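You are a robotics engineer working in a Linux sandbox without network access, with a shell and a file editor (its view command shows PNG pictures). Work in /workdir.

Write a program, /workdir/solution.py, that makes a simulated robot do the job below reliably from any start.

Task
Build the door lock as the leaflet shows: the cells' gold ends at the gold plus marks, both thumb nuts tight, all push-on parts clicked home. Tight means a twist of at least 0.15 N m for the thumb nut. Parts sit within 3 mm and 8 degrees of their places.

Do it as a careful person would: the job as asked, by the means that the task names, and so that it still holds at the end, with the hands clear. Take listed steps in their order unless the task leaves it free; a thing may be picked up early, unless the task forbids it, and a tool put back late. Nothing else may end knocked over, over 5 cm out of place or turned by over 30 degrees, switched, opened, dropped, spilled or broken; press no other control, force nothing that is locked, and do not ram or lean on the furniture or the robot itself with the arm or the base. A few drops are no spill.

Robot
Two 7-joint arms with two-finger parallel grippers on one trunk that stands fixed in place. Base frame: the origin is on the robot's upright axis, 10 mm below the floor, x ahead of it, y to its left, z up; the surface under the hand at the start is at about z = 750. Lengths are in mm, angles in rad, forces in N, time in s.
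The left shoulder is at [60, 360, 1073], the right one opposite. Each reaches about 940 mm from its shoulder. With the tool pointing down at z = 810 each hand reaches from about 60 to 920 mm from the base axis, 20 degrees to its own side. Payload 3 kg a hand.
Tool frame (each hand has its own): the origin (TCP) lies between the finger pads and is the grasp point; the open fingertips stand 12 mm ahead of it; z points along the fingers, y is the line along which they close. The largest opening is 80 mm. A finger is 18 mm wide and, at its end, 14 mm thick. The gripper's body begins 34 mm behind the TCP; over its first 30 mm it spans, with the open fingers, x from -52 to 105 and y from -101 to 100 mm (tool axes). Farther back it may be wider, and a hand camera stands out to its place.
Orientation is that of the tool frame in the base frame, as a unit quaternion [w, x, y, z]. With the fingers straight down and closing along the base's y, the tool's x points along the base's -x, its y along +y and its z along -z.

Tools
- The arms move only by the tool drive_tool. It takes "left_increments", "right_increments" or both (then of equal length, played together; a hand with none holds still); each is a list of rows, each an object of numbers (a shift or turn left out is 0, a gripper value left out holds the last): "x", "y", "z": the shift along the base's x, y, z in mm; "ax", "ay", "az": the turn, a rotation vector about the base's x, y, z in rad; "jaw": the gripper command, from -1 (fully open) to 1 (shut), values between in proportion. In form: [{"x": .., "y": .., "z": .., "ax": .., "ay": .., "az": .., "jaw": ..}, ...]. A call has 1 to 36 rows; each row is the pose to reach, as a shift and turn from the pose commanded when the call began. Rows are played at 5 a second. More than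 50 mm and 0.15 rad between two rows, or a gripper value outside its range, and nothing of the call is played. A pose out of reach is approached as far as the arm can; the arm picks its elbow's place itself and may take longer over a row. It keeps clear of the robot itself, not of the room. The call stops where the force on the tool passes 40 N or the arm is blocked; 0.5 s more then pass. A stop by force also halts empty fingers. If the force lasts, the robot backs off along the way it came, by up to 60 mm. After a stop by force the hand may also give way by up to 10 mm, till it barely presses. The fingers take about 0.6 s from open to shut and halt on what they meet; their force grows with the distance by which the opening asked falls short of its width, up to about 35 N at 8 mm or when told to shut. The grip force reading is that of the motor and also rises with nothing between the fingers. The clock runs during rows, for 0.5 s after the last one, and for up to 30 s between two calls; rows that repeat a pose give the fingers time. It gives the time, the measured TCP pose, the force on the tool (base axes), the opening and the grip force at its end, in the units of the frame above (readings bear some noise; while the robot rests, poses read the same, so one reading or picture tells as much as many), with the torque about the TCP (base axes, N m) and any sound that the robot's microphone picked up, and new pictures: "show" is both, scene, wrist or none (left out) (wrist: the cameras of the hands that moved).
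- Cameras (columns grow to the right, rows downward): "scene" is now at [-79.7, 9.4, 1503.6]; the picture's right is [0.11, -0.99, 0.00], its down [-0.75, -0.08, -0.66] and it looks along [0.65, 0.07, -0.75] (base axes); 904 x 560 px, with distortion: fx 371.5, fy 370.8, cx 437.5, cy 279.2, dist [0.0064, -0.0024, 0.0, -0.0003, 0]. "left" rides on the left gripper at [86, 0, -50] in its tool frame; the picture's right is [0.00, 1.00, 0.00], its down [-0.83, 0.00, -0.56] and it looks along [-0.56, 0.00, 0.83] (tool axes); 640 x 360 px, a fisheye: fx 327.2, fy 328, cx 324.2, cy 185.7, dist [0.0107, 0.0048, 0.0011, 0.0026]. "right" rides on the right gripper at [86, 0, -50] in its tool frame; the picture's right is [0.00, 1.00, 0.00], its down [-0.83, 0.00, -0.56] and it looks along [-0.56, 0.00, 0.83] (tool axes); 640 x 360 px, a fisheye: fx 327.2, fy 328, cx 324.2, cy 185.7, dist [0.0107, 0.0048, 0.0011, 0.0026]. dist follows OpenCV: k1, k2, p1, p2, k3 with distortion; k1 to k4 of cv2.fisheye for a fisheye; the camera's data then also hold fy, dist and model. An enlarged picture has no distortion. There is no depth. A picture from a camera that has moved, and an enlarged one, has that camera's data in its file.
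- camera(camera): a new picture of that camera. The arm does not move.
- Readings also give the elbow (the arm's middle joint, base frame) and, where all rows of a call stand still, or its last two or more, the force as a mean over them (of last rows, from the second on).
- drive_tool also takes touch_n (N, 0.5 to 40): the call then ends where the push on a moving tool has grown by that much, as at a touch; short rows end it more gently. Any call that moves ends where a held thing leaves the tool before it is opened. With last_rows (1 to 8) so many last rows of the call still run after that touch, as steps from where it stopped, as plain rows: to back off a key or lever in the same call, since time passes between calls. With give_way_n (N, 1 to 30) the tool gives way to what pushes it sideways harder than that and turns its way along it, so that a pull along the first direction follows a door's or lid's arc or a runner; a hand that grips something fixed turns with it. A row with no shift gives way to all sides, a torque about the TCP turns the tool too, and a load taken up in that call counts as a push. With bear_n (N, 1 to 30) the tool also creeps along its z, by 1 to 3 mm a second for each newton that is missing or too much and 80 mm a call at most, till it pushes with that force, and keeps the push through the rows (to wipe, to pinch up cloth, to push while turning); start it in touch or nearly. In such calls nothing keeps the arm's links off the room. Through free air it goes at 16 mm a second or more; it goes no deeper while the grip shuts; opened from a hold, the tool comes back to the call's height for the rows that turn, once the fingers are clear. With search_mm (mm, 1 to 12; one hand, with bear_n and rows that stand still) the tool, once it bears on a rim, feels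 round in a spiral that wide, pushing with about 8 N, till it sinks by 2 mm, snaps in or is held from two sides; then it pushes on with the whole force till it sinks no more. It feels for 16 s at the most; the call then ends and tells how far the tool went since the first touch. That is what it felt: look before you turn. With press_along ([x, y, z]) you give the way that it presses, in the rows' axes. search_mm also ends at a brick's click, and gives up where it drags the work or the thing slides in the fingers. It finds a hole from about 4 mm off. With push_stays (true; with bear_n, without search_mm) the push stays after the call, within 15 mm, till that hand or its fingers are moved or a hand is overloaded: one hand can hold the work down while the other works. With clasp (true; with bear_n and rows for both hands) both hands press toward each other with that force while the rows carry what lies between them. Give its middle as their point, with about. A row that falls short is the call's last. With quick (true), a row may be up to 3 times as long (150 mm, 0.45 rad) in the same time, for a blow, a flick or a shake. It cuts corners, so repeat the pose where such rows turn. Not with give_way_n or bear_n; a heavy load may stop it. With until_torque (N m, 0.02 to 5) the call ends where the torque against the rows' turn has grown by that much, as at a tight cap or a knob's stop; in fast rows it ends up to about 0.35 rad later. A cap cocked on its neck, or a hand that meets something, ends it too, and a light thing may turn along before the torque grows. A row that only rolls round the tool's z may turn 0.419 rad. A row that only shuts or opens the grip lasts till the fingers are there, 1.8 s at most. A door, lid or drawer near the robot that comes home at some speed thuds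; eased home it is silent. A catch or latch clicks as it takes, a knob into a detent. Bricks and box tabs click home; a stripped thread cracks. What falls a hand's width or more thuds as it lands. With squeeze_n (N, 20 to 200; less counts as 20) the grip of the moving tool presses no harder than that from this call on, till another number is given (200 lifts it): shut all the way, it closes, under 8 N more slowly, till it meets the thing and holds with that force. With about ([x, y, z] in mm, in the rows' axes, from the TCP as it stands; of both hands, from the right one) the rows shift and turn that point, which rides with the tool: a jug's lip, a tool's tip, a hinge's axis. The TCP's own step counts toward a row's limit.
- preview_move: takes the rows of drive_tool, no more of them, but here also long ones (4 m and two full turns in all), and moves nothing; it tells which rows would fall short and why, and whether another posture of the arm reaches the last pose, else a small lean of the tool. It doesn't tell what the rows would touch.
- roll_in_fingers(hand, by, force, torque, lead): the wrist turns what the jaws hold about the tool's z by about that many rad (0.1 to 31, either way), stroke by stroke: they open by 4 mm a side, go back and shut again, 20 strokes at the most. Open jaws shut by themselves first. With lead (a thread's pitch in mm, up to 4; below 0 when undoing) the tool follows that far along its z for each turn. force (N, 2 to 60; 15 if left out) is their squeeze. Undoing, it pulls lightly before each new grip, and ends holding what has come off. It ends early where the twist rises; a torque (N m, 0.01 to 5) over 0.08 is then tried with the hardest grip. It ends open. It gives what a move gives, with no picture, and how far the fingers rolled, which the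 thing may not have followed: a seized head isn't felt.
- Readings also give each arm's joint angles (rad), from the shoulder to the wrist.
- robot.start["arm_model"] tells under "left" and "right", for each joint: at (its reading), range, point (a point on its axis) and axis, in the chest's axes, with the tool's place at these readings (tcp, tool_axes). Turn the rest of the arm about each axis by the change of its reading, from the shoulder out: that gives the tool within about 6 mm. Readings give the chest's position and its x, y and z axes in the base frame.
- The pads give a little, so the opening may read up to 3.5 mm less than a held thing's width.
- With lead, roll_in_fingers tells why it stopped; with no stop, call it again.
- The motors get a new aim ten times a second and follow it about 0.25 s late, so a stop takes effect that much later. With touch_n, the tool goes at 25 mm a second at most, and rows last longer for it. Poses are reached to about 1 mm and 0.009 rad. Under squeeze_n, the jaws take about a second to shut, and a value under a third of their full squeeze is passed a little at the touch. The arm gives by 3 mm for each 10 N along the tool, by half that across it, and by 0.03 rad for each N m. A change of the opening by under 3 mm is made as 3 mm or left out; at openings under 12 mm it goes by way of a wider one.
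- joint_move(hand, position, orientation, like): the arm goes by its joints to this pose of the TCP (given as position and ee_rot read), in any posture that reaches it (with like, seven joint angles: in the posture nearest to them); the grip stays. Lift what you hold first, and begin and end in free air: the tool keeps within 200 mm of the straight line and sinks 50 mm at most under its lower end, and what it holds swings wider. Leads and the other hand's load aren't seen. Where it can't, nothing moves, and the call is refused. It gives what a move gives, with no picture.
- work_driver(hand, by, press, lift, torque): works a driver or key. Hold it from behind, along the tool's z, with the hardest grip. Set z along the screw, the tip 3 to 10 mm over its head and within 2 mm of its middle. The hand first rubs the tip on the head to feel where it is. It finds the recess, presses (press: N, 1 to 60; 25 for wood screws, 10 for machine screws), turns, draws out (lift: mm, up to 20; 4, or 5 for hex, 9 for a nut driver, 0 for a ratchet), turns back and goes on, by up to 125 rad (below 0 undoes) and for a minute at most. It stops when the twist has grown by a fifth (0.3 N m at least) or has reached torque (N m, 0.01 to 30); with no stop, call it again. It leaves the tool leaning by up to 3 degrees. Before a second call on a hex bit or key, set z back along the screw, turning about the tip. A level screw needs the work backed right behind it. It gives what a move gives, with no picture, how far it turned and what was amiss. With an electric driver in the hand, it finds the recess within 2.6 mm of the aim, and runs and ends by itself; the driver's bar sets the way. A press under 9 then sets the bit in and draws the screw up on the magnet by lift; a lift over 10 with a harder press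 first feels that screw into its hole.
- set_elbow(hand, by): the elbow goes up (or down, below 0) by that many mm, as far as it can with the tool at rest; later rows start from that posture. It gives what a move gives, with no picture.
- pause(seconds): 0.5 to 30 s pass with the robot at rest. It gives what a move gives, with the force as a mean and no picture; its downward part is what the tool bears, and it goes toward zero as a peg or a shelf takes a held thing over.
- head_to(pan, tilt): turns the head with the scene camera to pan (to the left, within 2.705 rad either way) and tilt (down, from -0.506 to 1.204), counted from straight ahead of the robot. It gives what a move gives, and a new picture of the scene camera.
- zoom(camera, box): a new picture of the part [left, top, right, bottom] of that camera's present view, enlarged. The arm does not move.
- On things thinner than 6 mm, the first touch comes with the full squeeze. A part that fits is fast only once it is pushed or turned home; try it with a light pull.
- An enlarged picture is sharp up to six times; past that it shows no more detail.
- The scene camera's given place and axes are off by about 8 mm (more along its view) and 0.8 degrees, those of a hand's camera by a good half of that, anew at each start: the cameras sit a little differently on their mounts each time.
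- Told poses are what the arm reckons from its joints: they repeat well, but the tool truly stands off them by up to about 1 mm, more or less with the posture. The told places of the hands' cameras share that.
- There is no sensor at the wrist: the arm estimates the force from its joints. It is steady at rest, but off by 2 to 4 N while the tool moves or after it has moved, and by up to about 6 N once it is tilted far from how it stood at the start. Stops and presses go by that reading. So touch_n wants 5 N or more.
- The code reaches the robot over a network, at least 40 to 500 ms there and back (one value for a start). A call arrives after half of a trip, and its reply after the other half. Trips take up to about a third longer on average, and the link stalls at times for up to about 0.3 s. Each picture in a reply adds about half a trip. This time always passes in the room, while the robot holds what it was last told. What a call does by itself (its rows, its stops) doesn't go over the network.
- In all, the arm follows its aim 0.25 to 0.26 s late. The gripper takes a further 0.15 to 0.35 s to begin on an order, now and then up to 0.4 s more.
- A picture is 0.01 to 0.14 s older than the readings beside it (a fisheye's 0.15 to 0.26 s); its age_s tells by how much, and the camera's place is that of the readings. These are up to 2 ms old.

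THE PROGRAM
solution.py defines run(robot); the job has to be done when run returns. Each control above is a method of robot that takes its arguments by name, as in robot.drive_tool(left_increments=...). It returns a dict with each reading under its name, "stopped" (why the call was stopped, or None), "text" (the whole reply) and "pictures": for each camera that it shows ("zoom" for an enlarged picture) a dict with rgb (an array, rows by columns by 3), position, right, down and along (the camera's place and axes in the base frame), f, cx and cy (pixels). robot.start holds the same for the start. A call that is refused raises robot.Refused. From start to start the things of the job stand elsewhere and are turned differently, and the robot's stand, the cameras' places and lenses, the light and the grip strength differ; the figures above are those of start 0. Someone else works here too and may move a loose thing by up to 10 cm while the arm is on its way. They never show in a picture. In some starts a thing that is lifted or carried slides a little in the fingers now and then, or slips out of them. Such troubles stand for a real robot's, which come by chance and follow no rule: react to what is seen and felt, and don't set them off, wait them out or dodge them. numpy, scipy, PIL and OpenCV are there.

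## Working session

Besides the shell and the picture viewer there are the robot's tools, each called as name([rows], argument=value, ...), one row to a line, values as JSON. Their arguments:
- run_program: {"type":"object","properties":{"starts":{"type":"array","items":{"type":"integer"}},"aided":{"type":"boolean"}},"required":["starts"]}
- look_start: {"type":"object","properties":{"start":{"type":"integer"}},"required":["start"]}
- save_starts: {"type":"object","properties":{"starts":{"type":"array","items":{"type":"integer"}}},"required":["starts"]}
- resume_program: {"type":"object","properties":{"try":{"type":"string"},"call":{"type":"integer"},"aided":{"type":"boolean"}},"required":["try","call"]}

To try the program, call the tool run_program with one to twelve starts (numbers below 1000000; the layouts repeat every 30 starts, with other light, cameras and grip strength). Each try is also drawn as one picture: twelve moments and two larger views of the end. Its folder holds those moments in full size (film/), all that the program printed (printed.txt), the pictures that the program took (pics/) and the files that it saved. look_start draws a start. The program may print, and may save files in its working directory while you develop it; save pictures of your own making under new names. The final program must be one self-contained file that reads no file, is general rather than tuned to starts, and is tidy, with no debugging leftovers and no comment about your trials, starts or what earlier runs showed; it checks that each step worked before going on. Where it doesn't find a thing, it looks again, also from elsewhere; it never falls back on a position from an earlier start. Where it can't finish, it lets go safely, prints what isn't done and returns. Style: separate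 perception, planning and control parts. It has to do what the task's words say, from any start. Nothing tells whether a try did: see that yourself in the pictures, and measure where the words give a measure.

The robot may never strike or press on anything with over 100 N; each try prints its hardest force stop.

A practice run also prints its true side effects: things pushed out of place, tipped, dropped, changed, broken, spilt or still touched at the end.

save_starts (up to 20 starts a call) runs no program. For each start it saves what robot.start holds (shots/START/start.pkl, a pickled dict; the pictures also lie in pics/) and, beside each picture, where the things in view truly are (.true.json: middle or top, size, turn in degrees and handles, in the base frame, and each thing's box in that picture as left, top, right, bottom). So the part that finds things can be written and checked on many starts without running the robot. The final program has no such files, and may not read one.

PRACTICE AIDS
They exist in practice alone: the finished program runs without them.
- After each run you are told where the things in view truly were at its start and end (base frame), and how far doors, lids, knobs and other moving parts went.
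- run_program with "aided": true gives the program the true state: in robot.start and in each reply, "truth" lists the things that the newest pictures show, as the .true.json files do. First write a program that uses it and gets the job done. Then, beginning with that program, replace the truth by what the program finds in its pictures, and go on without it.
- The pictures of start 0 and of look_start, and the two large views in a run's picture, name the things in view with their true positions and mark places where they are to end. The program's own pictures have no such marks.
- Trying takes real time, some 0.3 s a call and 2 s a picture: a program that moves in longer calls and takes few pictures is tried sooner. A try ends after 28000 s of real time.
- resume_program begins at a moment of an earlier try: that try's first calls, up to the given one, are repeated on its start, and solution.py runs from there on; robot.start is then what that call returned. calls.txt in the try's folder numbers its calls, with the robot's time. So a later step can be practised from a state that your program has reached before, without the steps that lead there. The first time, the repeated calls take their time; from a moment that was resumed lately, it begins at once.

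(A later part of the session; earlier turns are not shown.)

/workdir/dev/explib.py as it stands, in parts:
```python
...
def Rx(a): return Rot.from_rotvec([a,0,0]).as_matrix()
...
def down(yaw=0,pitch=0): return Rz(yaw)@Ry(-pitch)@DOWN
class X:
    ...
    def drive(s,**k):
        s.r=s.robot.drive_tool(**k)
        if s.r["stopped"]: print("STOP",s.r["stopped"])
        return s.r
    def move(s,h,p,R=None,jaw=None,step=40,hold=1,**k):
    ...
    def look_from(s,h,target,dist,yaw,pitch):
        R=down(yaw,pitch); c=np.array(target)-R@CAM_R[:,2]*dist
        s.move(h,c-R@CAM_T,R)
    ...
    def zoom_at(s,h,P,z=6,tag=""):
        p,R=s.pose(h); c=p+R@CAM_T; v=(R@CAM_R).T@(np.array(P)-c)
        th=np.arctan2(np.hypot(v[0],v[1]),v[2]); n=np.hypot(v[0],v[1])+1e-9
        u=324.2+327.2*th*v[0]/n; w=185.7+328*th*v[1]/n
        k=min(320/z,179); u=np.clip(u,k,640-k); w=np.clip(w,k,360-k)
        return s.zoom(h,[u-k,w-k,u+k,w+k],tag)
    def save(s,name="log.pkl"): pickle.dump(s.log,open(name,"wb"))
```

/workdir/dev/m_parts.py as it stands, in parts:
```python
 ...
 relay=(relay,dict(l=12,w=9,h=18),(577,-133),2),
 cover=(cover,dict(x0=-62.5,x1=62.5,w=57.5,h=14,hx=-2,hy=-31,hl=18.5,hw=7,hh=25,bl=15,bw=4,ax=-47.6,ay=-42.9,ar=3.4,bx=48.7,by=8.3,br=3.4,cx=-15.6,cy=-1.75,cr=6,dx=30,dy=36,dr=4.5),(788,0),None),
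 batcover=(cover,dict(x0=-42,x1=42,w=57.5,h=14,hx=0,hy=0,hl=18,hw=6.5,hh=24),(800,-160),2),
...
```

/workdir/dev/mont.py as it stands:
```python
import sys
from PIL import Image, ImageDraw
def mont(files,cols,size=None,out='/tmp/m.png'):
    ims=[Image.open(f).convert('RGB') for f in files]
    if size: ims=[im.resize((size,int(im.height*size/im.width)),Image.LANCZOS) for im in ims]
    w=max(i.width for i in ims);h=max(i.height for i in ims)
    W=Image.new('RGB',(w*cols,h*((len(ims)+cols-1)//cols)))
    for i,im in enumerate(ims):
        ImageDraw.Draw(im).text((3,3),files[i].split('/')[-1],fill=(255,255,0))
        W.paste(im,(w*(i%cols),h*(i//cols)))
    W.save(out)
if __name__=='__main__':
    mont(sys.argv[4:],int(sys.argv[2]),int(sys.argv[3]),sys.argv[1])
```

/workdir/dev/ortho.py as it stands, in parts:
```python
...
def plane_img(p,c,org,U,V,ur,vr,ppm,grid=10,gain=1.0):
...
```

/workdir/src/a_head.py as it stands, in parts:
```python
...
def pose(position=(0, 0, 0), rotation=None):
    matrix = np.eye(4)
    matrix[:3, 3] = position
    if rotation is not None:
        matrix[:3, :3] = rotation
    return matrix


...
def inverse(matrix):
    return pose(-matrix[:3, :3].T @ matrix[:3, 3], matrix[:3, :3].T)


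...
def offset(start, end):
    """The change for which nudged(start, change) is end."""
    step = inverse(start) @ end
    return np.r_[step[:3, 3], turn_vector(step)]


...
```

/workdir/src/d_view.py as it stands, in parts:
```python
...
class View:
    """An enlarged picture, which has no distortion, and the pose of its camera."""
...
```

View /tmp/a.png

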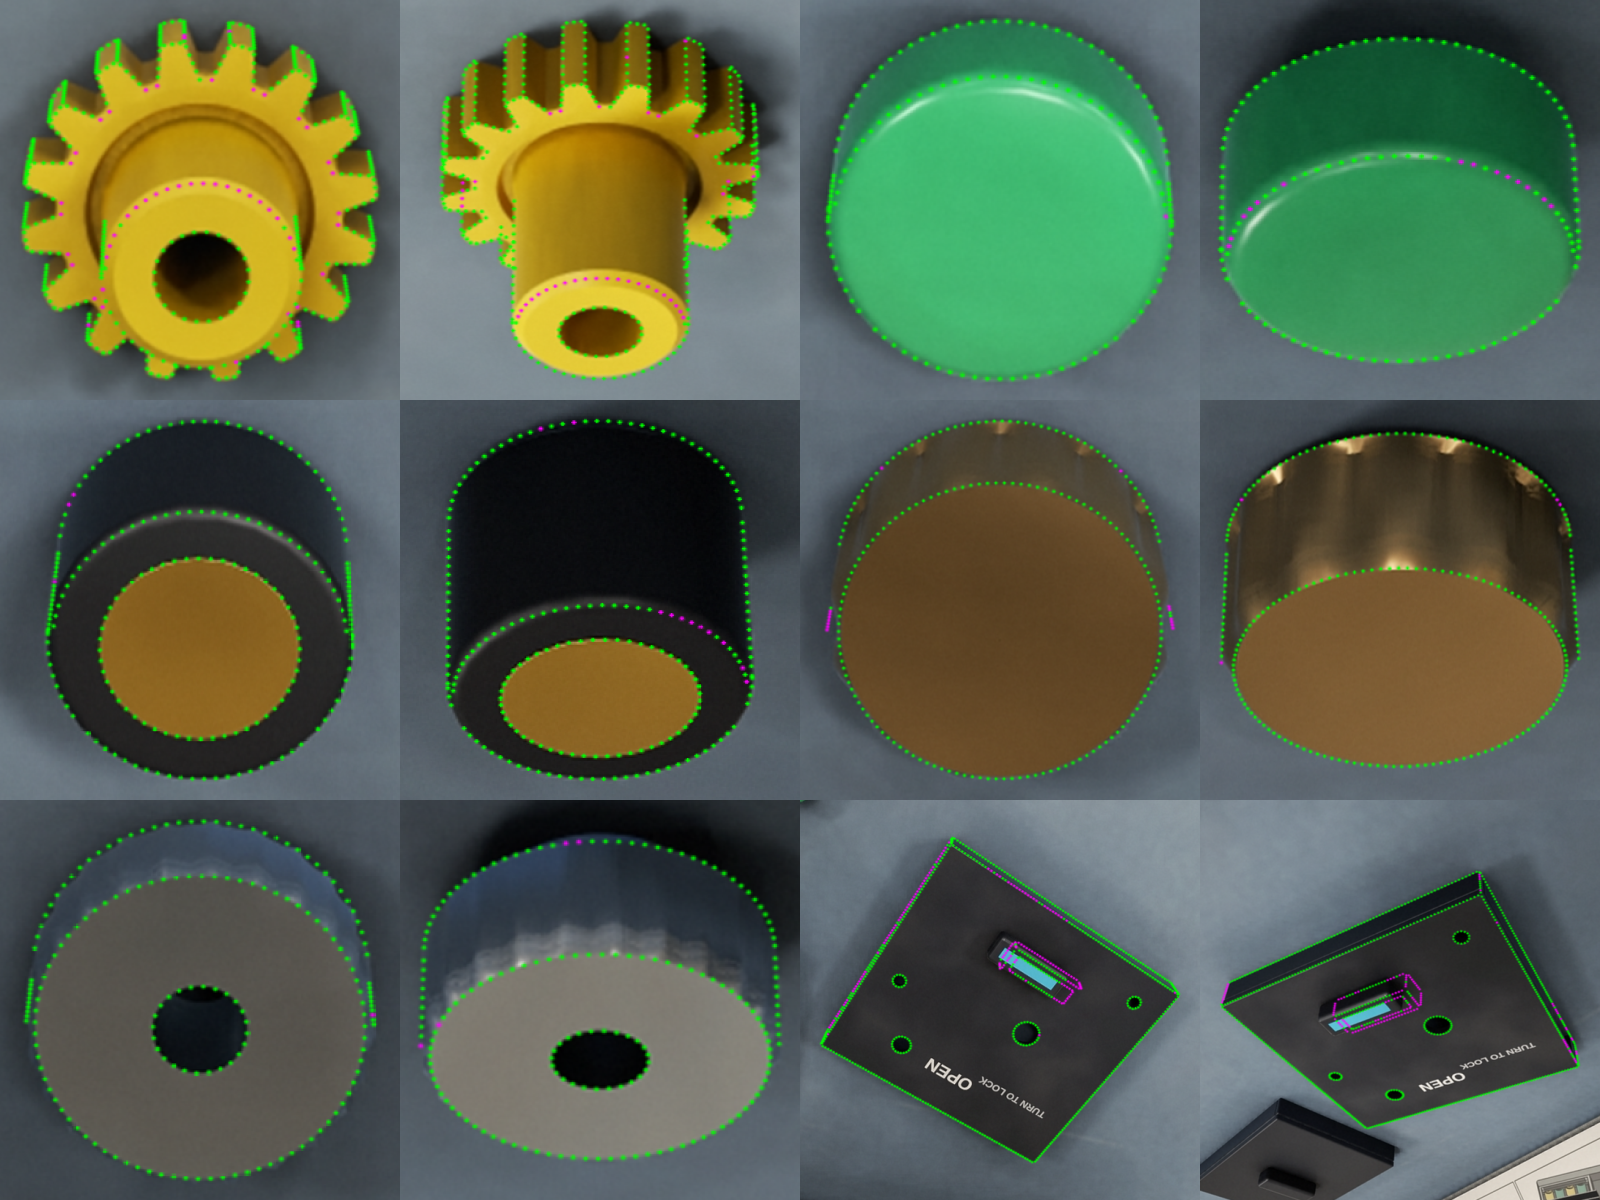

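```bash
cd /workdir && export OMP_NUM_THREADS=1 && sed -i 's/hx=-2,hy=-31,hl=18.5/hx=5,hy=-31,hl=18.5/' dev/m_parts.py && python3 dev/m_parts.py cover && cat > /tmp/t.py << 'EOF'
exec(open('/workdir/dev/meas.py').read())
def tp(r,h):
    q=r[h+'_ee_rot']; return pose(r[h+'_position'],Rotation.from_quat([q[1],q[2],q[3],q[0]]).as_matrix())
NOM=pose((86,0,-50),np.array([[0,1,0],[-0.8272,0,-0.5619],[-0.5619,0,0.8272]]).T)
for h in ('left','right'):
    D=[]
    for s in range(30):
        r=pickle.load(open(f'shots/{s}/start.pkl','rb')); p=r['pictures'][h]
        m=inverse(tp(r,h))@View(p).told; D.append(np.r_[m[:3,3],offset(NOM,m)[3:]*1000,p['f'],r['pictures']['scene']['f']])
    D=np.array(D); print(h,D.mean(0),D.std(0),D.min(0),D.max(0),sep='\n')
L=sum([pickle.load(open(f'runs/00{k}_start0/log.pkl','rb')) for k in (6,7,8)],[])
for h in ('left','right'):
    D=np.array([np.r_[(m:=inverse(pose(*e['pose']))@View(e['pic']).told)[:3,3],offset(NOM,m)[3:]*1000] for e in L if e['hand']==h]); print(h,D.mean(0),D.std(0))
for e in L[-10:]: print(e['tag'],e['pic']['position'],e['pic']['down'],e['pose'][0],e['read']['right_ee_rot'],e['read']['right_width'])
EOF
python3 /tmp/t.py
```

```text
[-0.281 -0.309  0.153 -0.339  0.767 -0.197 -0.417  0.285  0.051  0.116 -1.225 -0.385]
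cover 0.58 0.58 [788.523   0.316 749.553] -113.56372523980329 dz [ 0.153 -0.19   0.054 -0.391]
x0=-62.46, x1=62.81, w=57.60, h=14.70, hx=6.04, hy=-31.19, hl=17.96, hw=6.43, hh=24.99, bl=14.14, bw=3.79, ax=-47.40, ay=-42.99, ar=3.06, bx=48.67, by=8.05, br=3.07, cx=-15.28, cy=-1.98, cr=6.17, dx=30.76, dy=36.01, dr=4.49
left
[ 85.693  -0.976 -49.298  -0.374   0.2     0.11  327.2   411.7  ]
[ 0.144  0.158  0.166  1.154  1.016  1.02   0.    35.474]
[ 85.4    -1.3   -49.698  -2.443  -1.881  -2.016 327.2   355.9  ]
[ 86.002  -0.7   -49.003   2.18    1.947   2.325 327.2   477.4  ]
right
[ 85.766  -0.68  -51.358  -0.011   0.131   0.146 327.2   411.7  ]
[ 0.399  0.164  0.565  0.919  1.138  1.075  0.    35.474]
[ 84.5    -1.    -51.9    -2.081  -2.099  -1.991 327.2   355.9  ]
[ 86.201  -0.228 -49.3     1.442   2.87    1.999 327.2   477.4  ]
left [ 85.51   -0.954 -49.364  -0.136  -1.065   1.285] [0.174 0.159 0.17  0.796 1.06  0.934]
right [ 85.898  -0.602 -51.507  -0.551  -1.135   1.513] [0.198 0.265 0.234 0.9   1.288 1.052]
fing [ 548.5  185.3 1053.2] [ 0.271 -0.907  0.322] [562.6 117.5 981. ] [-0.128, 0.604, 0.785, 0.054] 80.0
finger [ 548.5  185.3 1053.2] [ 0.271 -0.907  0.321] [562.6 117.5 981. ] [-0.128, 0.604, 0.785, 0.054] 80.0
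finger [ 548.5  185.3 1053.2] [ 0.271 -0.907  0.322] [562.6 117.5 981. ] [-0.128, 0.604, 0.785, 0.054] 80.0
fing [ 548.5  185.3 1053.2] [ 0.271 -0.907  0.321] [562.6 117.4 981.1] [-0.128, 0.604, 0.785, 0.054] 40.0
finger [ 548.5  185.3 1053.2] [ 0.271 -0.907  0.322] [562.6 117.4 981.1] [-0.128, 0.604, 0.785, 0.054] 40.0
finger [ 548.5  185.3 1053.2] [ 0.271 -0.907  0.321] [562.6 117.4 981.1] [-0.128, 0.604, 0.785, 0.054] 40.0
fing [ 548.5  185.3 1053.2] [ 0.271 -0.907  0.321] [562.6 117.4 981. ] [-0.128, 0.604, 0.785, 0.054] 12.2
finger [ 548.5  185.3 1053.2] [ 0.271 -0.907  0.321] [562.6 117.4 981. ] [-0.128, 0.604, 0.785, 0.054] 12.2
fing [ 548.5  185.3 1053.2] [ 0.271 -0.907  0.322] [562.6 117.4 981. ] [-0.128, 0.604, 0.785, 0.054] 0.0
finger [ 548.5  185.3 1053.2] [ 0.271 -0.907  0.321] [562.6 117.4 981. ] [-0.128, 0.604, 0.785, 0.054] 0.0
```

```bash
cd /workdir && export OMP_NUM_THREADS=1 && cat > /tmp/t.py << 'EOF'
import sys; sys.path.insert(0,'dev')
from ortho import *
C=pickle.load(open('dev/cal1.pkl','rb'))
ims=[]
for h in ('left','right'):
    E=[e for e in L if e['tag']=='finger' and e['hand']==h]
    for i,ur in ((3,(12,42)),(4,(-24,24))):
        e=E[i]; p,R=e['pose']
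        ims.append(plane_img(e['pic'],C[h],p+R[:,0]*8.8,R[:,1],R[:,2],ur,(-22,18),16,grid=5,gain=1.6))
cv2.imwrite('/tmp/a.png',np.vstack([np.hstack(ims[:2]),np.hstack(ims[2:])])[...,::-1])
EOF
python3 /tmp/t.py
```

```text
(no output)
```

View /tmp/a.png

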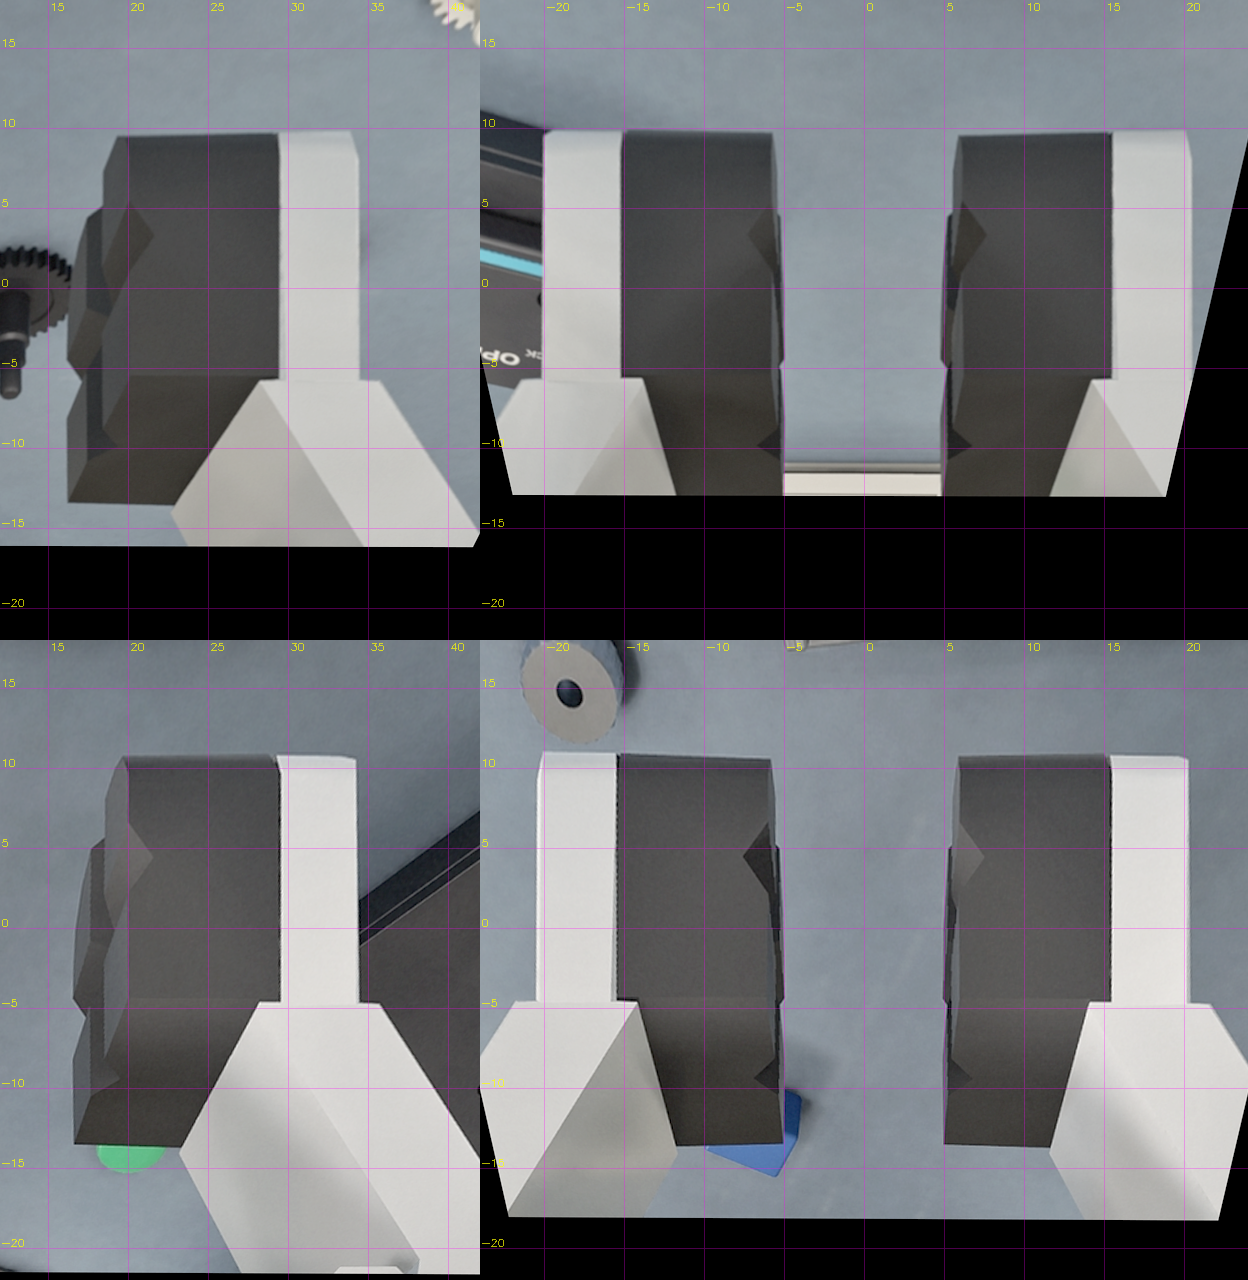

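```bash
cd /workdir
cat > dev/e5.py << 'EOF'
def brief(x,h,tag):
    r=x.r; print(tag,r["clock"],r[h+"_position"],r[h+"_ft_force"],r[h+"_moment"],r[h+"_width"],r[h+"_grasp_force"],r["stopped"],[l for l in r["text"].split("\n") if not l.startswith(("left","right","chest","head","clock"))])
def jaw(w): return 1-w/40
def run(robot):
    x=X(robot); T=749.4
    # side view pose of the left hand
    def pick(h,P,yaw,w,tag):
        x.move(h,[P[0],P[1],P[2]+60],down(yaw),jaw=jaw(w),hold=2); x.move(h,P,down(yaw),step=20,hold=2); brief(x,h,tag+" down")
        x.move(h,P,jaw=1,hold=0); brief(x,h,tag+" shut")
        x.move(h,[P[0],P[1],P[2]+80],down(yaw),step=20,hold=3); brief(x,h,tag+" up")
    def put(h,P,yaw,w,tag):
        x.move(h,[P[0],P[1],P[2]+80],down(yaw)); x.move(h,[P[0],P[1],P[2]+8],down(yaw),step=20)
        x.drive(**{h+"_increments":[{"z":-1.*i} for i in range(1,16)]},touch_n=6); brief(x,h,tag+" touch")
        x.drive(**{h+"_increments":[{"jaw":jaw(w)}]}); brief(x,h,tag+" open")
        x.move(h,[P[0],P[1],P[2]+80],down(yaw),step=20)
    S=np.array([560,-20,1060.])
    x.look_from("left",S+[0,0,-10],300,-1.57,1.35); brief(x,"left","watch")
    x.move("right",S,down(-1.57)); x.zoom_at("left",S+[0,0,60],1.9); x.move("right",S,down(0)); x.zoom_at("left",S+[0,0,60],1.9)
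    for tag,P,yaw,w in (("button",[701.2,-96.7,T+15],0,40),("knob",[540,-398.8,T+16],0,50),("nut",[524.1,-30.8,T+15],0,40),("batcover",[808.7,-152.6,T+27],np.radians(86.6-180)+1.57,36),):
        pick("right",P,yaw,w,tag)
        x.move("right",S,Rx(0.5)@down(0)); x.zoom_at("left",S+[0,0,-12],12 if tag!="batcover" else 3.6)
        put("right",P,yaw,w,tag)
    x.move("right",[464,-437,1092],down())
    # case by its middle post
    a=np.radians(-65.66); P=np.array([572.9,104.8,T+27])+0.938*np.array([6*np.cos(a)-8*np.sin(a),6*np.sin(a)+8*np.cos(a),0])
    x.move("left",[P[0],P[1],900],down(0))
    pick("left",P+[0,0,3],a+1.57,24,"case")
    robot.camera(camera="left"); robot.camera(camera="scene")
    put("left",[430,60,P[2]+3],a+1.57-0.8,24,"case")
    x.move("left",[560,100,T+25],down(0),jaw=1,hold=3); brief(x,"left","above")
    x.drive(left_increments=[{"z":-1.*i} for i in range(1,21)],touch_n=6); brief(x,"left","table")
    x.drive(left_increments=[{"z":0}]*3); brief(x,"left","rest")
    x.drive(left_increments=[{"z":0}]*8,bear_n=15); brief(x,"left","bear")
    x.drive(left_increments=[{"z":0}]*3); brief(x,"left","rest")
    x.drive(left_increments=[{"z":10}]*3); brief(x,"left","up10")
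    x.move("left",[560,100,T+125])
    x.save()
EOF
cat dev/explib.py dev/e5.py > solution.py
```

```text
(no output)
```

run_program(starts=[0])

```text
start 0: the program ran to its end; ended at 132 s after 69 calls; force stops 0; side effects: none; picture: runs/009_start0/film.png
truly, at the start (base frame, mm): door lock case middle [573.0, 105.0, 768.0], turned -66.0 degrees; steel deadbolt middle [707.0, 404.0, 759.0], turned 76.0 degrees; black spindle gear middle [807.0, 176.0, 767.0], turned 141.0 degrees; white drive gear middle [685.0, 266.0, 758.0], turned -77.0 degrees; yellow worm gear middle [790.0, 269.0, 758.0], turned -149.0 degrees; green circuit board middle [526.0, 430.0, 755.0], turned 6.0 degrees; gear cover middle [788.0, 0.0, 761.0], turned -114.0 degrees; penlight cell middle [678.0, -182.0, 760.0], turned -92.0 degrees; penlight cell middle [677.0, -214.0, 760.0], turned -92.0 degrees; penlight cell middle [676.0, -246.0, 760.0], turned -92.0 degrees; penlight cell middle [675.0, -278.0, 760.0], turned -92.0 degrees; small motor middle [514.0, 277.0, 757.0], turned -116.0 degrees; red heat sensor middle [747.0, 346.0, 755.0], turned -23.0 degrees; thumb nut middle [524.0, -30.0, 755.0], turned 90.0 degrees; thumb nut middle [404.0, -231.0, 755.0], turned -156.0 degrees; bronze knob middle [541.0, -398.0, 757.0], turned -139.0 degrees
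truly, at the end (base frame, mm): door lock case middle [426.0, 67.0, 768.0], turned -108.0 degrees; steel deadbolt middle [707.0, 404.0, 759.0], turned 76.0 degrees; black spindle gear middle [807.0, 176.0, 767.0], turned 141.0 degrees; white drive gear middle [685.0, 266.0, 758.0], turned -77.0 degrees; yellow worm gear middle [790.0, 269.0, 758.0], turned -149.0 degrees; green circuit board middle [526.0, 430.0, 755.0], turned 6.0 degrees; gear cover middle [788.0, 0.0, 761.0], turned -114.0 degrees; penlight cell middle [678.0, -182.0, 760.0], turned -92.0 degrees; penlight cell middle [677.0, -214.0, 760.0], turned -92.0 degrees; penlight cell middle [676.0, -246.0, 760.0], turned -92.0 degrees; penlight cell middle [675.0, -278.0, 760.0], turned -92.0 degrees; small motor middle [514.0, 277.0, 757.0], turned -116.0 degrees; red heat sensor middle [747.0, 346.0, 755.0], turned -23.0 degrees; thumb nut middle [522.0, -30.0, 755.0], turned 90.0 degrees; thumb nut middle [404.0, -231.0, 755.0], turned -156.0 degrees; bronze knob middle [542.0, -397.0, 757.0], turned -138.0 degrees
as the tool got
batcover touch 92.0 [809.7, -151.6, 776.9] [1.6, -0.1, 3.0] [-0.08, 0.16, -0.01] 11.2 35.5 stopped in row 13 (right hand): the force on the tool changed by as much as was asked; the commanded pose now lies on the row's line, as far along as the tool got ["stopped in row 13 (right hand): the force on the tool changed by as much as was asked; the commanded pose now lies on the row's line, as far along as the tool got"]
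batcover open 93.2 [809.7, -151.6, 776.9] [1.4, -0.2, 2.7] [-0.12, 0.18, -0.01] 36.2 0.0 None []
case down 105.8 [581.8, 102.4, 778.9] [-0.8, -1.4, -1.9] [0.17, -0.26, 0.1] 24.0 0.0 None []
case shut 107.1 [582.3, 103.0, 779.7] [-0.3, -1.5, -1.2] [0.06, -0.14, 0.06] 9.0 35.3 None []
case up 109.2 [582.1, 102.9, 859.0] [-0.5, -1.0, -10.6] [-0.02, 0.09, -0.05] 9.0 35.5 None []
STOP stopped in row 10 (left hand): the force on the tool changed by as much as was asked; the commanded pose now lies on the row's line, as far along as the tool got
case touch 115.8 [430.8, 59.5, 781.8] [0.4, -1.0, -7.1] [-0.06, -0.07, -0.01] 9.0 35.3 stopped in row 10 (left hand): the force on the tool changed by as much as was asked; the commanded pose now lies on the row's line, as far along as the tool got ["stopped in row 10 (left hand): the force on the tool changed by as much as was asked; the commanded pose now lies on the row's line, as far along as the tool got"]
case open 116.9 [431.0, 59.3, 782.0] [0.1, -0.7, 0.1] [0.0, 0.03, -0.19] 24.0 0.1 None []
above 120.7 [560.3, 100.0, 774.2] [-0.6, -0.3, 0.9] [-0.01, 0.06, 0.03] 0.0 27.3 None []
STOP stopped in row 18 (left hand): the force on the tool changed by as much as was asked; the commanded pose now lies on the row's line, as far along as the tool got
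table 124.9 [560.3, 100.1, 761.2] [-0.5, -0.7, 1.0] [0.21, -0.09, 0.01] 0.0 27.3 stopped in row 18 (left hand): the force on the tool changed by as much as was asked; the commanded pose now lies on the row's line, as far along as the tool got ["stopped in row 18 (left hand): the force on the tool changed by as much as was asked; the commanded pose now lies on the row's line, as far along as the tool got"]
rest 126.1 [560.3, 100.0, 761.2] [-0.6, -0.7, 0.9] [0.22, -0.09, 0.0] 0.0 27.4 None []
bear 128.3 [560.3, 100.1, 761.1] [-5.6, 2.3, 15.1] [0.22, 0.05, 0.0] 0.0 28.0 None []
rest 129.6 [560.3, 100.1, 761.1] [-5.7, 2.2, 15.1] [0.21, 0.03, 0.0] 0.0 26.9 None []
up10 130.8 [559.8, 100.1, 764.9] [-0.6, -1.2, -0.6] [0.21, 0.09, -0.01] 0.0 27.1 None []
```

```bash
cd /workdir; R=runs/009_start0; cat $R/printed.txt | cut -c1-330 | head -40; python3 dev/mont.py /tmp/a.png 3 520 $(ls $R/pics/*zoom.png)
```

```text
watch 3.8 [559.3, 191.5, 1012.9] [2.6, -1.8, 1.8] [0.55, -0.17, -0.31] 80.0 0.1 None []
button down 15.5 [701.4, -96.4, 764.0] [-0.8, 1.3, 0.9] [-0.18, 0.02, 0.05] 40.0 0.0 None []
button shut 16.9 [701.2, -96.4, 765.4] [-0.8, 1.0, 1.0] [-0.11, 0.03, 0.01] 18.2 35.0 None []
button up 19.0 [700.6, -97.0, 843.6] [0.9, -1.2, 2.7] [0.09, 0.14, -0.04] 18.2 34.4 None []
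STOP stopped in row 11 (right hand): the force on the tool changed by as much as was asked; the commanded pose now lies on the row's line, as far along as the tool got
button touch 28.0 [701.7, -96.3, 765.5] [-0.6, 0.9, 3.0] [-0.1, -0.15, -0.05] 18.2 34.7 stopped in row 11 (right hand): the force on the tool changed by as much as was asked; the commanded pose now lies on the row's line, as far along as the tool got ["stopped in row 11 (right hand): the force on the tool changed by as much as w
button open 29.3 [701.7, -96.3, 765.5] [-0.6, 0.9, 3.0] [-0.1, -0.15, -0.05] 40.3 0.1 None []
knob down 35.4 [539.9, -397.9, 766.0] [0.5, 0.5, 2.9] [-0.13, 0.13, 0.12] 50.2 0.0 None []
knob shut 36.9 [540.0, -399.3, 765.0] [0.5, 1.1, 2.3] [-0.18, 0.18, 0.05] 30.1 34.1 None []
knob up 39.1 [539.8, -398.9, 845.3] [-0.2, 0.5, 0.6] [-0.12, -0.1, -0.03] 30.1 35.2 None []
STOP stopped in row 12 (right hand): the force on the tool changed by as much as was asked; the commanded pose now lies on the row's line, as far along as the tool got
knob touch 50.4 [540.7, -397.8, 764.9] [-0.2, 0.3, 2.6] [-0.09, -0.05, 0.01] 30.1 35.0 stopped in row 12 (right hand): the force on the tool changed by as much as was asked; the commanded pose now lies on the row's line, as far along as the tool got ["stopped in row 12 (right hand): the force on the tool changed by as much as wa
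knob open 51.6 [540.7, -397.8, 764.8] [-0.5, 0.5, 2.0] [-0.08, -0.09, 0.0] 49.9 0.0 None []
nut down 58.3 [523.7, -31.1, 764.8] [-0.4, 1.4, 1.2] [-0.11, -0.1, 0.08] 40.0 0.1 None []
nut shut 59.7 [524.7, -31.2, 763.7] [-0.9, 1.5, 1.9] [-0.15, -0.15, 0.08] 19.8 35.3 None []
nut up 62.0 [524.1, -30.5, 844.8] [1.8, -0.7, 2.0] [-0.1, 0.17, -0.05] 19.8 35.2 None []
STOP stopped in row 13 (right hand): the force on the tool changed by as much as was asked; the commanded pose now lies on the row's line, as far along as the tool got
nut touch 71.1 [523.4, -30.8, 763.4] [0.5, 1.4, 2.2] [-0.17, 0.0, 0.11] 19.8 35.0 stopped in row 13 (right hand): the force on the tool changed by as much as was asked; the commanded pose now lies on the row's line, as far along as the tool got ["stopped in row 13 (right hand): the force on the tool changed by as much as was ask
nut open 72.3 [523.4, -30.8, 763.4] [0.5, 1.5, 2.1] [-0.17, -0.02, 0.11] 39.7 0.1 None []
batcover down 78.4 [808.4, -152.8, 776.9] [0.9, 0.8, 1.8] [-0.16, 0.04, 0.11] 35.8 0.1 None []
batcover shut 79.6 [809.5, -152.4, 776.6] [-1.0, 0.2, 4.5] [-0.05, 0.21, 0.11] 11.2 35.4 None []
batcover up 81.7 [808.2, -152.8, 855.4] [0.5, -0.1, 0.2] [-0.07, 0.08, -0.03] 11.2 34.7 None []
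STOP stopped in row 13 (right hand): the force on the tool changed by as much as was asked; the commanded pose now lies on the row's line, as far along as the tool got
batcover touch 92.0 [809.7, -151.6, 776.9] [1.6, -0.1, 3.0] [-0.08, 0.16, -0.01] 11.2 35.5 stopped in row 13 (right hand): the force on the tool changed by as much as was asked; the commanded pose now lies on the row's line, as far along as the tool got ["stopped in row 13 (right hand): the force on the tool changed by as much a
batcover open 93.2 [809.7, -151.6, 776.9] [1.4, -0.2, 2.7] [-0.12, 0.18, -0.01] 36.2 0.0 None []
case down 105.8 [581.8, 102.4, 778.9] [-0.8, -1.4, -1.9] [0.17, -0.26, 0.1] 24.0 0.0 None []
case shut 107.1 [582.3, 103.0, 779.7] [-0.3, -1.5, -1.2] [0.06, -0.14, 0.06] 9.0 35.3 None []
case up 109.2 [582.1, 102.9, 859.0] [-0.5, -1.0, -10.6] [-0.02, 0.09, -0.05] 9.0 35.5 None []
STOP stopped in row 10 (left hand): the force on the tool changed by as much as was asked; the commanded pose now lies on the row's line, as far along as the tool got
case touch 115.8 [430.8, 59.5, 781.8] [0.4, -1.0, -7.1] [-0.06, -0.07, -0.01] 9.0 35.3 stopped in row 10 (left hand): the force on the tool changed by as much as was asked; the commanded pose now lies on the row's line, as far along as the tool got ["stopped in row 10 (left hand): the force on the tool changed by as much as was 
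case open 116.9 [431.0, 59.3, 782.0] [0.1, -0.7, 0.1] [0.0, 0.03, -0.19] 24.0 0.1 None []
above 120.7 [560.3, 100.0, 774.2] [-0.6, -0.3, 0.9] [-0.01, 0.06, 0.03] 0.0 27.3 None []
STOP stopped in row 18 (left hand): the force on the tool changed by as much as was asked; the commanded pose now lies on the row's line, as far along as the tool got
table 124.9 [560.3, 100.1, 761.2] [-0.5, -0.7, 1.0] [0.21, -0.09, 0.01] 0.0 27.3 stopped in row 18 (left hand): the force on the tool changed by as much as was asked; the commanded pose now lies on the row's line, as far along as the tool got ["stopped in row 18 (left hand): the force on the tool changed by as much as was asked;
rest 126.1 [560.3, 100.0, 761.2] [-0.6, -0.7, 0.9] [0.22, -0.09, 0.0] 0.0 27.4 None []
bear 128.3 [560.3, 100.1, 761.1] [-5.6, 2.3, 15.1] [0.22, 0.05, 0.0] 0.0 28.0 None []
rest 129.6 [560.3, 100.1, 761.1] [-5.7, 2.2, 15.1] [0.21, 0.03, 0.0] 0.0 26.9 None []
up10 130.8 [559.8, 100.1, 764.9] [-0.6, -1.2, -0.6] [0.21, 0.09, -0.01] 0.0 27.1 None []
```

View /tmp/a.png

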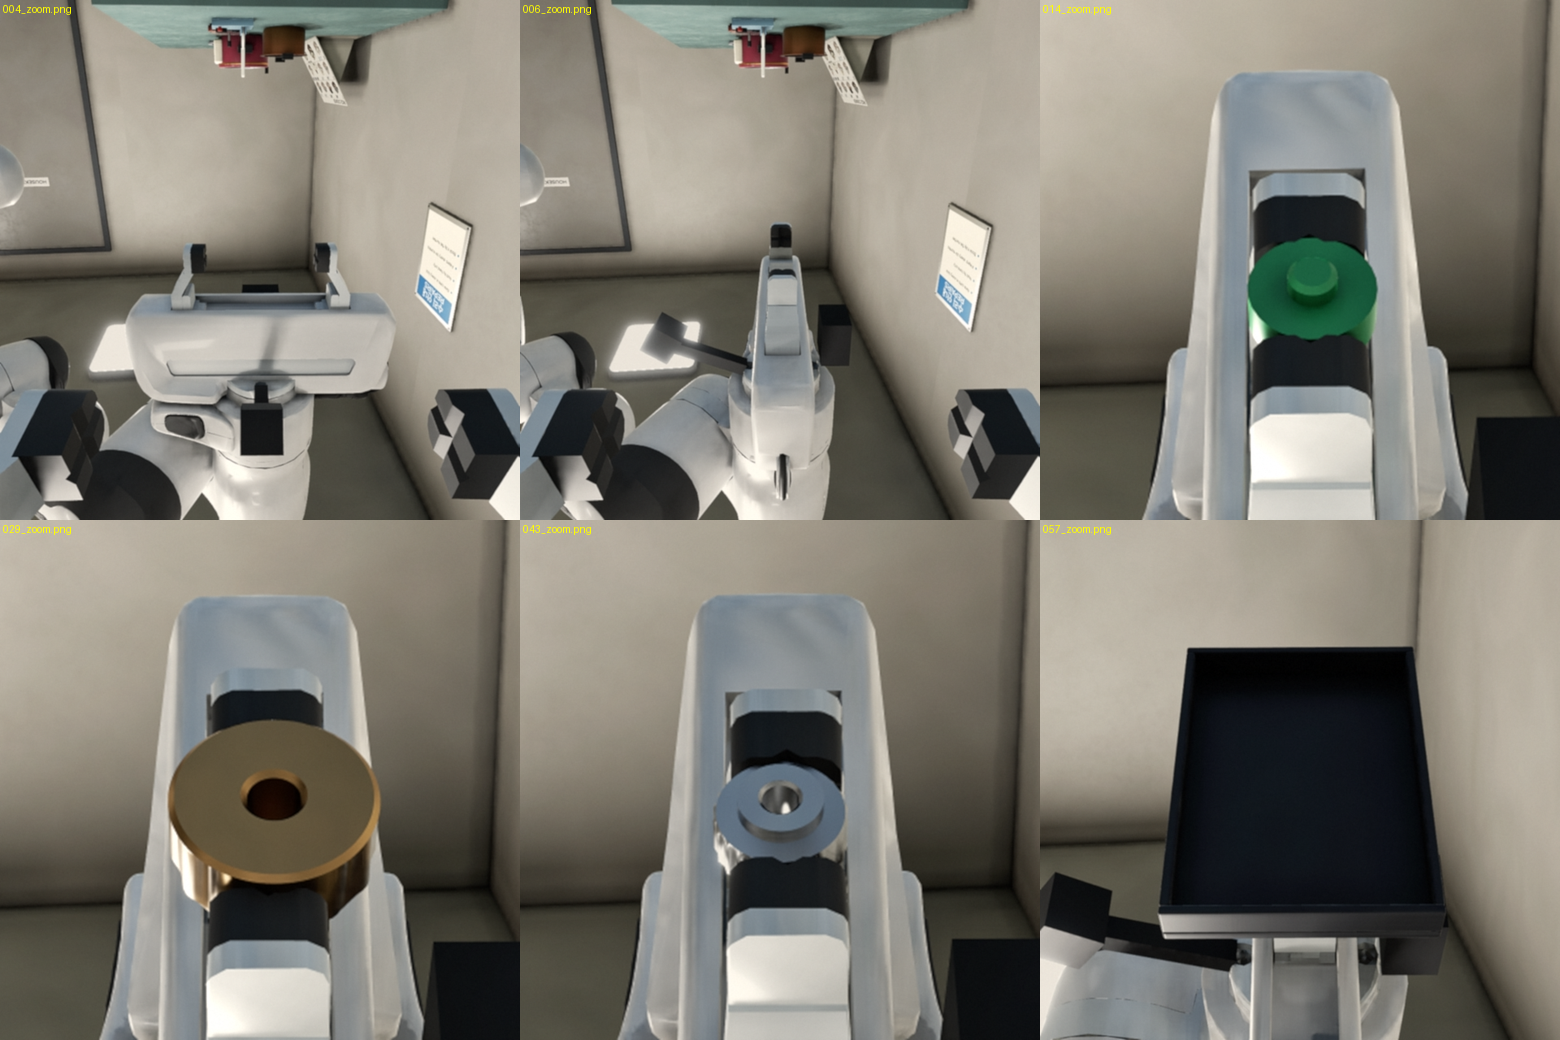

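```bash
cd /workdir
cat > dev/e6.py << 'EOF'
def run(robot):
    x=X(robot); rng=np.random.default_rng(0)
    x.move("right",[464,-437,1092]); x.move("left",[520,60,830],down(0.3),hold=3)
    np.set_printoptions(precision=1,suppress=True)
    p0,R0=x.pose("left"); cum=np.zeros(3)
    def go(d,hold=0,n=1,tag="",**k):
        nonlocal cum
        d=np.array(d,float); rows=[dict(zip("xyz",map(float,d*min(i/n,1)))) for i in range(1,n+hold+1)]
        x.drive(left_increments=rows,**k); cum+=d; p,R=x.pose("left")
        print(tag,d,hold,"err",p-p0-cum,"rot",Rot.from_matrix(R@R0.T).as_rotvec()*1000,x.r["left_ft_force"])
    for i in range(3): go([0,0,0])
    robot.pause(seconds=2); go([0,0,0],hold=5)
    for i in range(6): go([0.2,0,0])
    for i in range(6): go([-0.2,0,0])
    for i in range(5): go([0,0.5,0])
    for i in range(5): go([0,-0.5,0])
    for i in range(6): go([0,0,-1])
    for i in range(4): go([0,0,-5],n=2,hold=1)
    for i in range(3):
        go([0,0,26],n=4,hold=1); go([0,0,-26],n=8,hold=1); go([0,0,0])
    for i in range(2):
        go([0,0,26],n=4,hold=1); go([0,0,-26],n=13,hold=1,touch_n=8,tag="touch"); go([0,0,0])
    for i in range(4):
        d=rng.normal(size=3)*[30,30,0]; go(d,n=3,hold=1); go(-d,n=3,hold=1); go([0,0,0],hold=3)
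EOF
cat dev/explib.py dev/e6.py > solution.py
```

```text
(no output)
```

run_program(starts=[0])

```text
start 0: the program ran to its end; ended at 85 s after 66 calls; force stops 0; side effects: none; picture: runs/010_start0/film.png
truly, at the start (base frame, mm): door lock case middle [573.0, 105.0, 768.0], turned -66.0 degrees; steel deadbolt middle [707.0, 404.0, 759.0], turned 76.0 degrees; black spindle gear middle [807.0, 176.0, 767.0], turned 141.0 degrees; white drive gear middle [685.0, 266.0, 758.0], turned -77.0 degrees; yellow worm gear middle [790.0, 269.0, 758.0], turned -149.0 degrees; green circuit board middle [526.0, 430.0, 755.0], turned 6.0 degrees; gear cover middle [788.0, 0.0, 761.0], turned -114.0 degrees; penlight cell middle [678.0, -182.0, 760.0], turned -92.0 degrees; penlight cell middle [677.0, -214.0, 760.0], turned -92.0 degrees; penlight cell middle [676.0, -246.0, 760.0], turned -92.0 degrees; penlight cell middle [675.0, -278.0, 760.0], turned -92.0 degrees; small motor middle [514.0, 277.0, 757.0], turned -116.0 degrees; red heat sensor middle [747.0, 346.0, 755.0], turned -23.0 degrees; thumb nut middle [524.0, -30.0, 755.0], turned 90.0 degrees; thumb nut middle [404.0, -231.0, 755.0], turned -156.0 degrees; bronze knob middle [541.0, -398.0, 757.0], turned -139.0 degrees
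truly, at the end (base frame, mm): door lock case middle [573.0, 105.0, 768.0], turned -66.0 degrees; steel deadbolt middle [707.0, 404.0, 759.0], turned 76.0 degrees; black spindle gear middle [807.0, 176.0, 767.0], turned 141.0 degrees; white drive gear middle [685.0, 266.0, 758.0], turned -77.0 degrees; yellow worm gear middle [790.0, 269.0, 758.0], turned -149.0 degrees; green circuit board middle [526.0, 430.0, 755.0], turned 6.0 degrees; gear cover middle [788.0, 0.0, 761.0], turned -114.0 degrees; penlight cell middle [678.0, -182.0, 760.0], turned -92.0 degrees; penlight cell middle [677.0, -214.0, 760.0], turned -92.0 degrees; penlight cell middle [676.0, -246.0, 760.0], turned -92.0 degrees; penlight cell middle [675.0, -278.0, 760.0], turned -92.0 degrees; small motor middle [514.0, 277.0, 757.0], turned -116.0 degrees; red heat sensor middle [747.0, 346.0, 755.0], turned -23.0 degrees; thumb nut middle [524.0, -30.0, 755.0], turned 90.0 degrees; thumb nut middle [404.0, -231.0, 755.0], turned -156.0 degrees; bronze knob middle [541.0, -398.0, 757.0], turned -139.0 degrees
1.] 0 err [0.5 0.  0.3] rot [0. 0. 0.] [-0.1, -1.1, 0.1]
 [ 0.  0. -1.] 0 err [0.7 0.2 0.4] rot [0. 0. 0.] [0.8, -0.5, -0.3]
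 [ 0.  0. -1.] 0 err [ 0.8 -0.3  0.4] rot [0. 0. 0.] [0.4, -1.1, 0.3]
 [ 0.  0. -1.] 0 err [ 0.6 -0.3  0.4] rot [0. 0. 0.] [0.1, -0.6, 0.6]
 [ 0.  0. -5.] 1 err [ 0.4 -0.3  0.6] rot [0. 0. 0.] [-1.4, -0.9, -0.1]
 [ 0.  0. -5.] 1 err [ 0.4 -0.2  0.5] rot [0. 0. 0.] [-1.1, -1.8, 0.3]
 [ 0.  0. -5.] 1 err [ 0.6 -0.2  1.2] rot [0. 0. 0.] [-0.3, -1.5, -0.1]
 [ 0.  0. -5.] 1 err [ 0.6 -0.2  0.8] rot [0. 0. 0.] [-0.5, -1.8, -0.7]
 [ 0.  0. 26.] 1 err [ 0.4 -0.1  0.3] rot [0. 0. 0.] [-1.1, -1.2, 0.0]
 [  0.   0. -26.] 1 err [ 0.7 -0.9  0.6] rot [0. 0. 0.] [-0.2, -1.1, 0.2]
 [0. 0. 0.] 0 err [ 0.7 -0.8  0.8] rot [0. 0. 0.] [-0.1, -1.1, 0.2]
 [ 0.  0. 26.] 1 err [0.3 0.  0. ] rot [0. 0. 0.] [-1.3, -1.7, -0.5]
 [  0.   0. -26.] 1 err [ 0.6 -0.7  0.5] rot [0. 0. 0.] [-0.1, -1.5, 0.6]
 [0. 0. 0.] 0 err [ 0.5 -0.7  0.7] rot [0. 0. 0.] [0.0, -1.4, 0.5]
 [ 0.  0. 26.] 1 err [-0.  -0.7  0.4] rot [0. 0. 0.] [-1.0, -1.4, -0.4]
 [  0.   0. -26.] 1 err [ 0.7 -0.8  0.7] rot [0. 0. 0.] [-0.9, -1.3, 1.5]
 [0. 0. 0.] 0 err [ 0.7 -0.8  0.8] rot [0. 0. 0.] [-1.0, -1.2, 1.5]
 [ 0.  0. 26.] 1 err [ 0.1 -0.2  0.1] rot [0. 0. 0.] [-0.9, -0.5, -0.5]
touch [  0.   0. -26.] 1 err [ 0.5 -0.4  0.7] rot [0. 0. 0.] [-0.3, -0.6, 1.3]
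 [0. 0. 0.] 0 err [ 0.5 -0.3  0.5] rot [0. 0. 0.] [-0.4, -0.6, 1.3]
 [ 0.  0. 26.] 1 err [-0.1 -0.7  0.9] rot [0. 0. 0.] [0.2, -0.6, -0.2]
touch [  0.   0. -26.] 1 err [0.4 0.  0.8] rot [0. 0. 0.] [-1.5, -1.0, -0.2]
 [0. 0. 0.] 0 err [0.4 0.  0.9] rot [0. 0. 0.] [-1.6, -1.0, -0.2]
 [ 3.8 -4.   0. ] 1 err [ 0.1 -0.   0.7] rot [0. 0. 0.] [-1.5, -0.3, 0.3]
 [-3.8  4.  -0. ] 1 err [ 0.9 -0.7  0.7] rot [0. 0. 0.] [-0.4, -0.7, -1.5]
 [0. 0. 0.] 3 err [ 0.8 -0.7  0.7] rot [0. 0. 0.] [-0.4, -0.7, -1.6]
 [  3.1 -16.1   0. ] 1 err [-0.3 -0.   0.8] rot [0. 0. 0.] [-0.1, -0.4, 0.7]
 [-3.1 16.1 -0. ] 1 err [0.6 0.  1. ] rot [0. 0. 0.] [-0.4, -1.8, -0.1]
 [0. 0. 0.] 3 err [ 0.5 -0.1  0.9] rot [0. 0. 0.] [-0.3, -1.7, -0.1]
 [39.1 28.4 -0. ] 1 err [ 0.8 -0.1  0.7] rot [0. 0. 0.] [-0.7, -0.2, -1.4]
 [-39.1 -28.4   0. ] 1 err [ 0.8 -0.2  1.1] rot [0. 0. 0.] [0.3, -1.2, -0.5]
 [0. 0. 0.] 3 err [ 0.8 -0.1  1. ] rot [0. 0. 0.] [0.3, -1.1, -0.5]
 [-38.  -18.7   0. ] 1 err [-0.  -0.1  0.4] rot [0. 0. 0.] [-0.6, -1.9, -0.2]
 [38.  18.7 -0. ] 1 err [ 0.6 -0.2  0.7] rot [0. 0. 0.] [-0.9, -0.8, -0.3]
 [0. 0. 0.] 3 err [ 0.6 -0.3  0.7] rot [0. 0. 0.] [-0.9, -0.9, -0.3]
```

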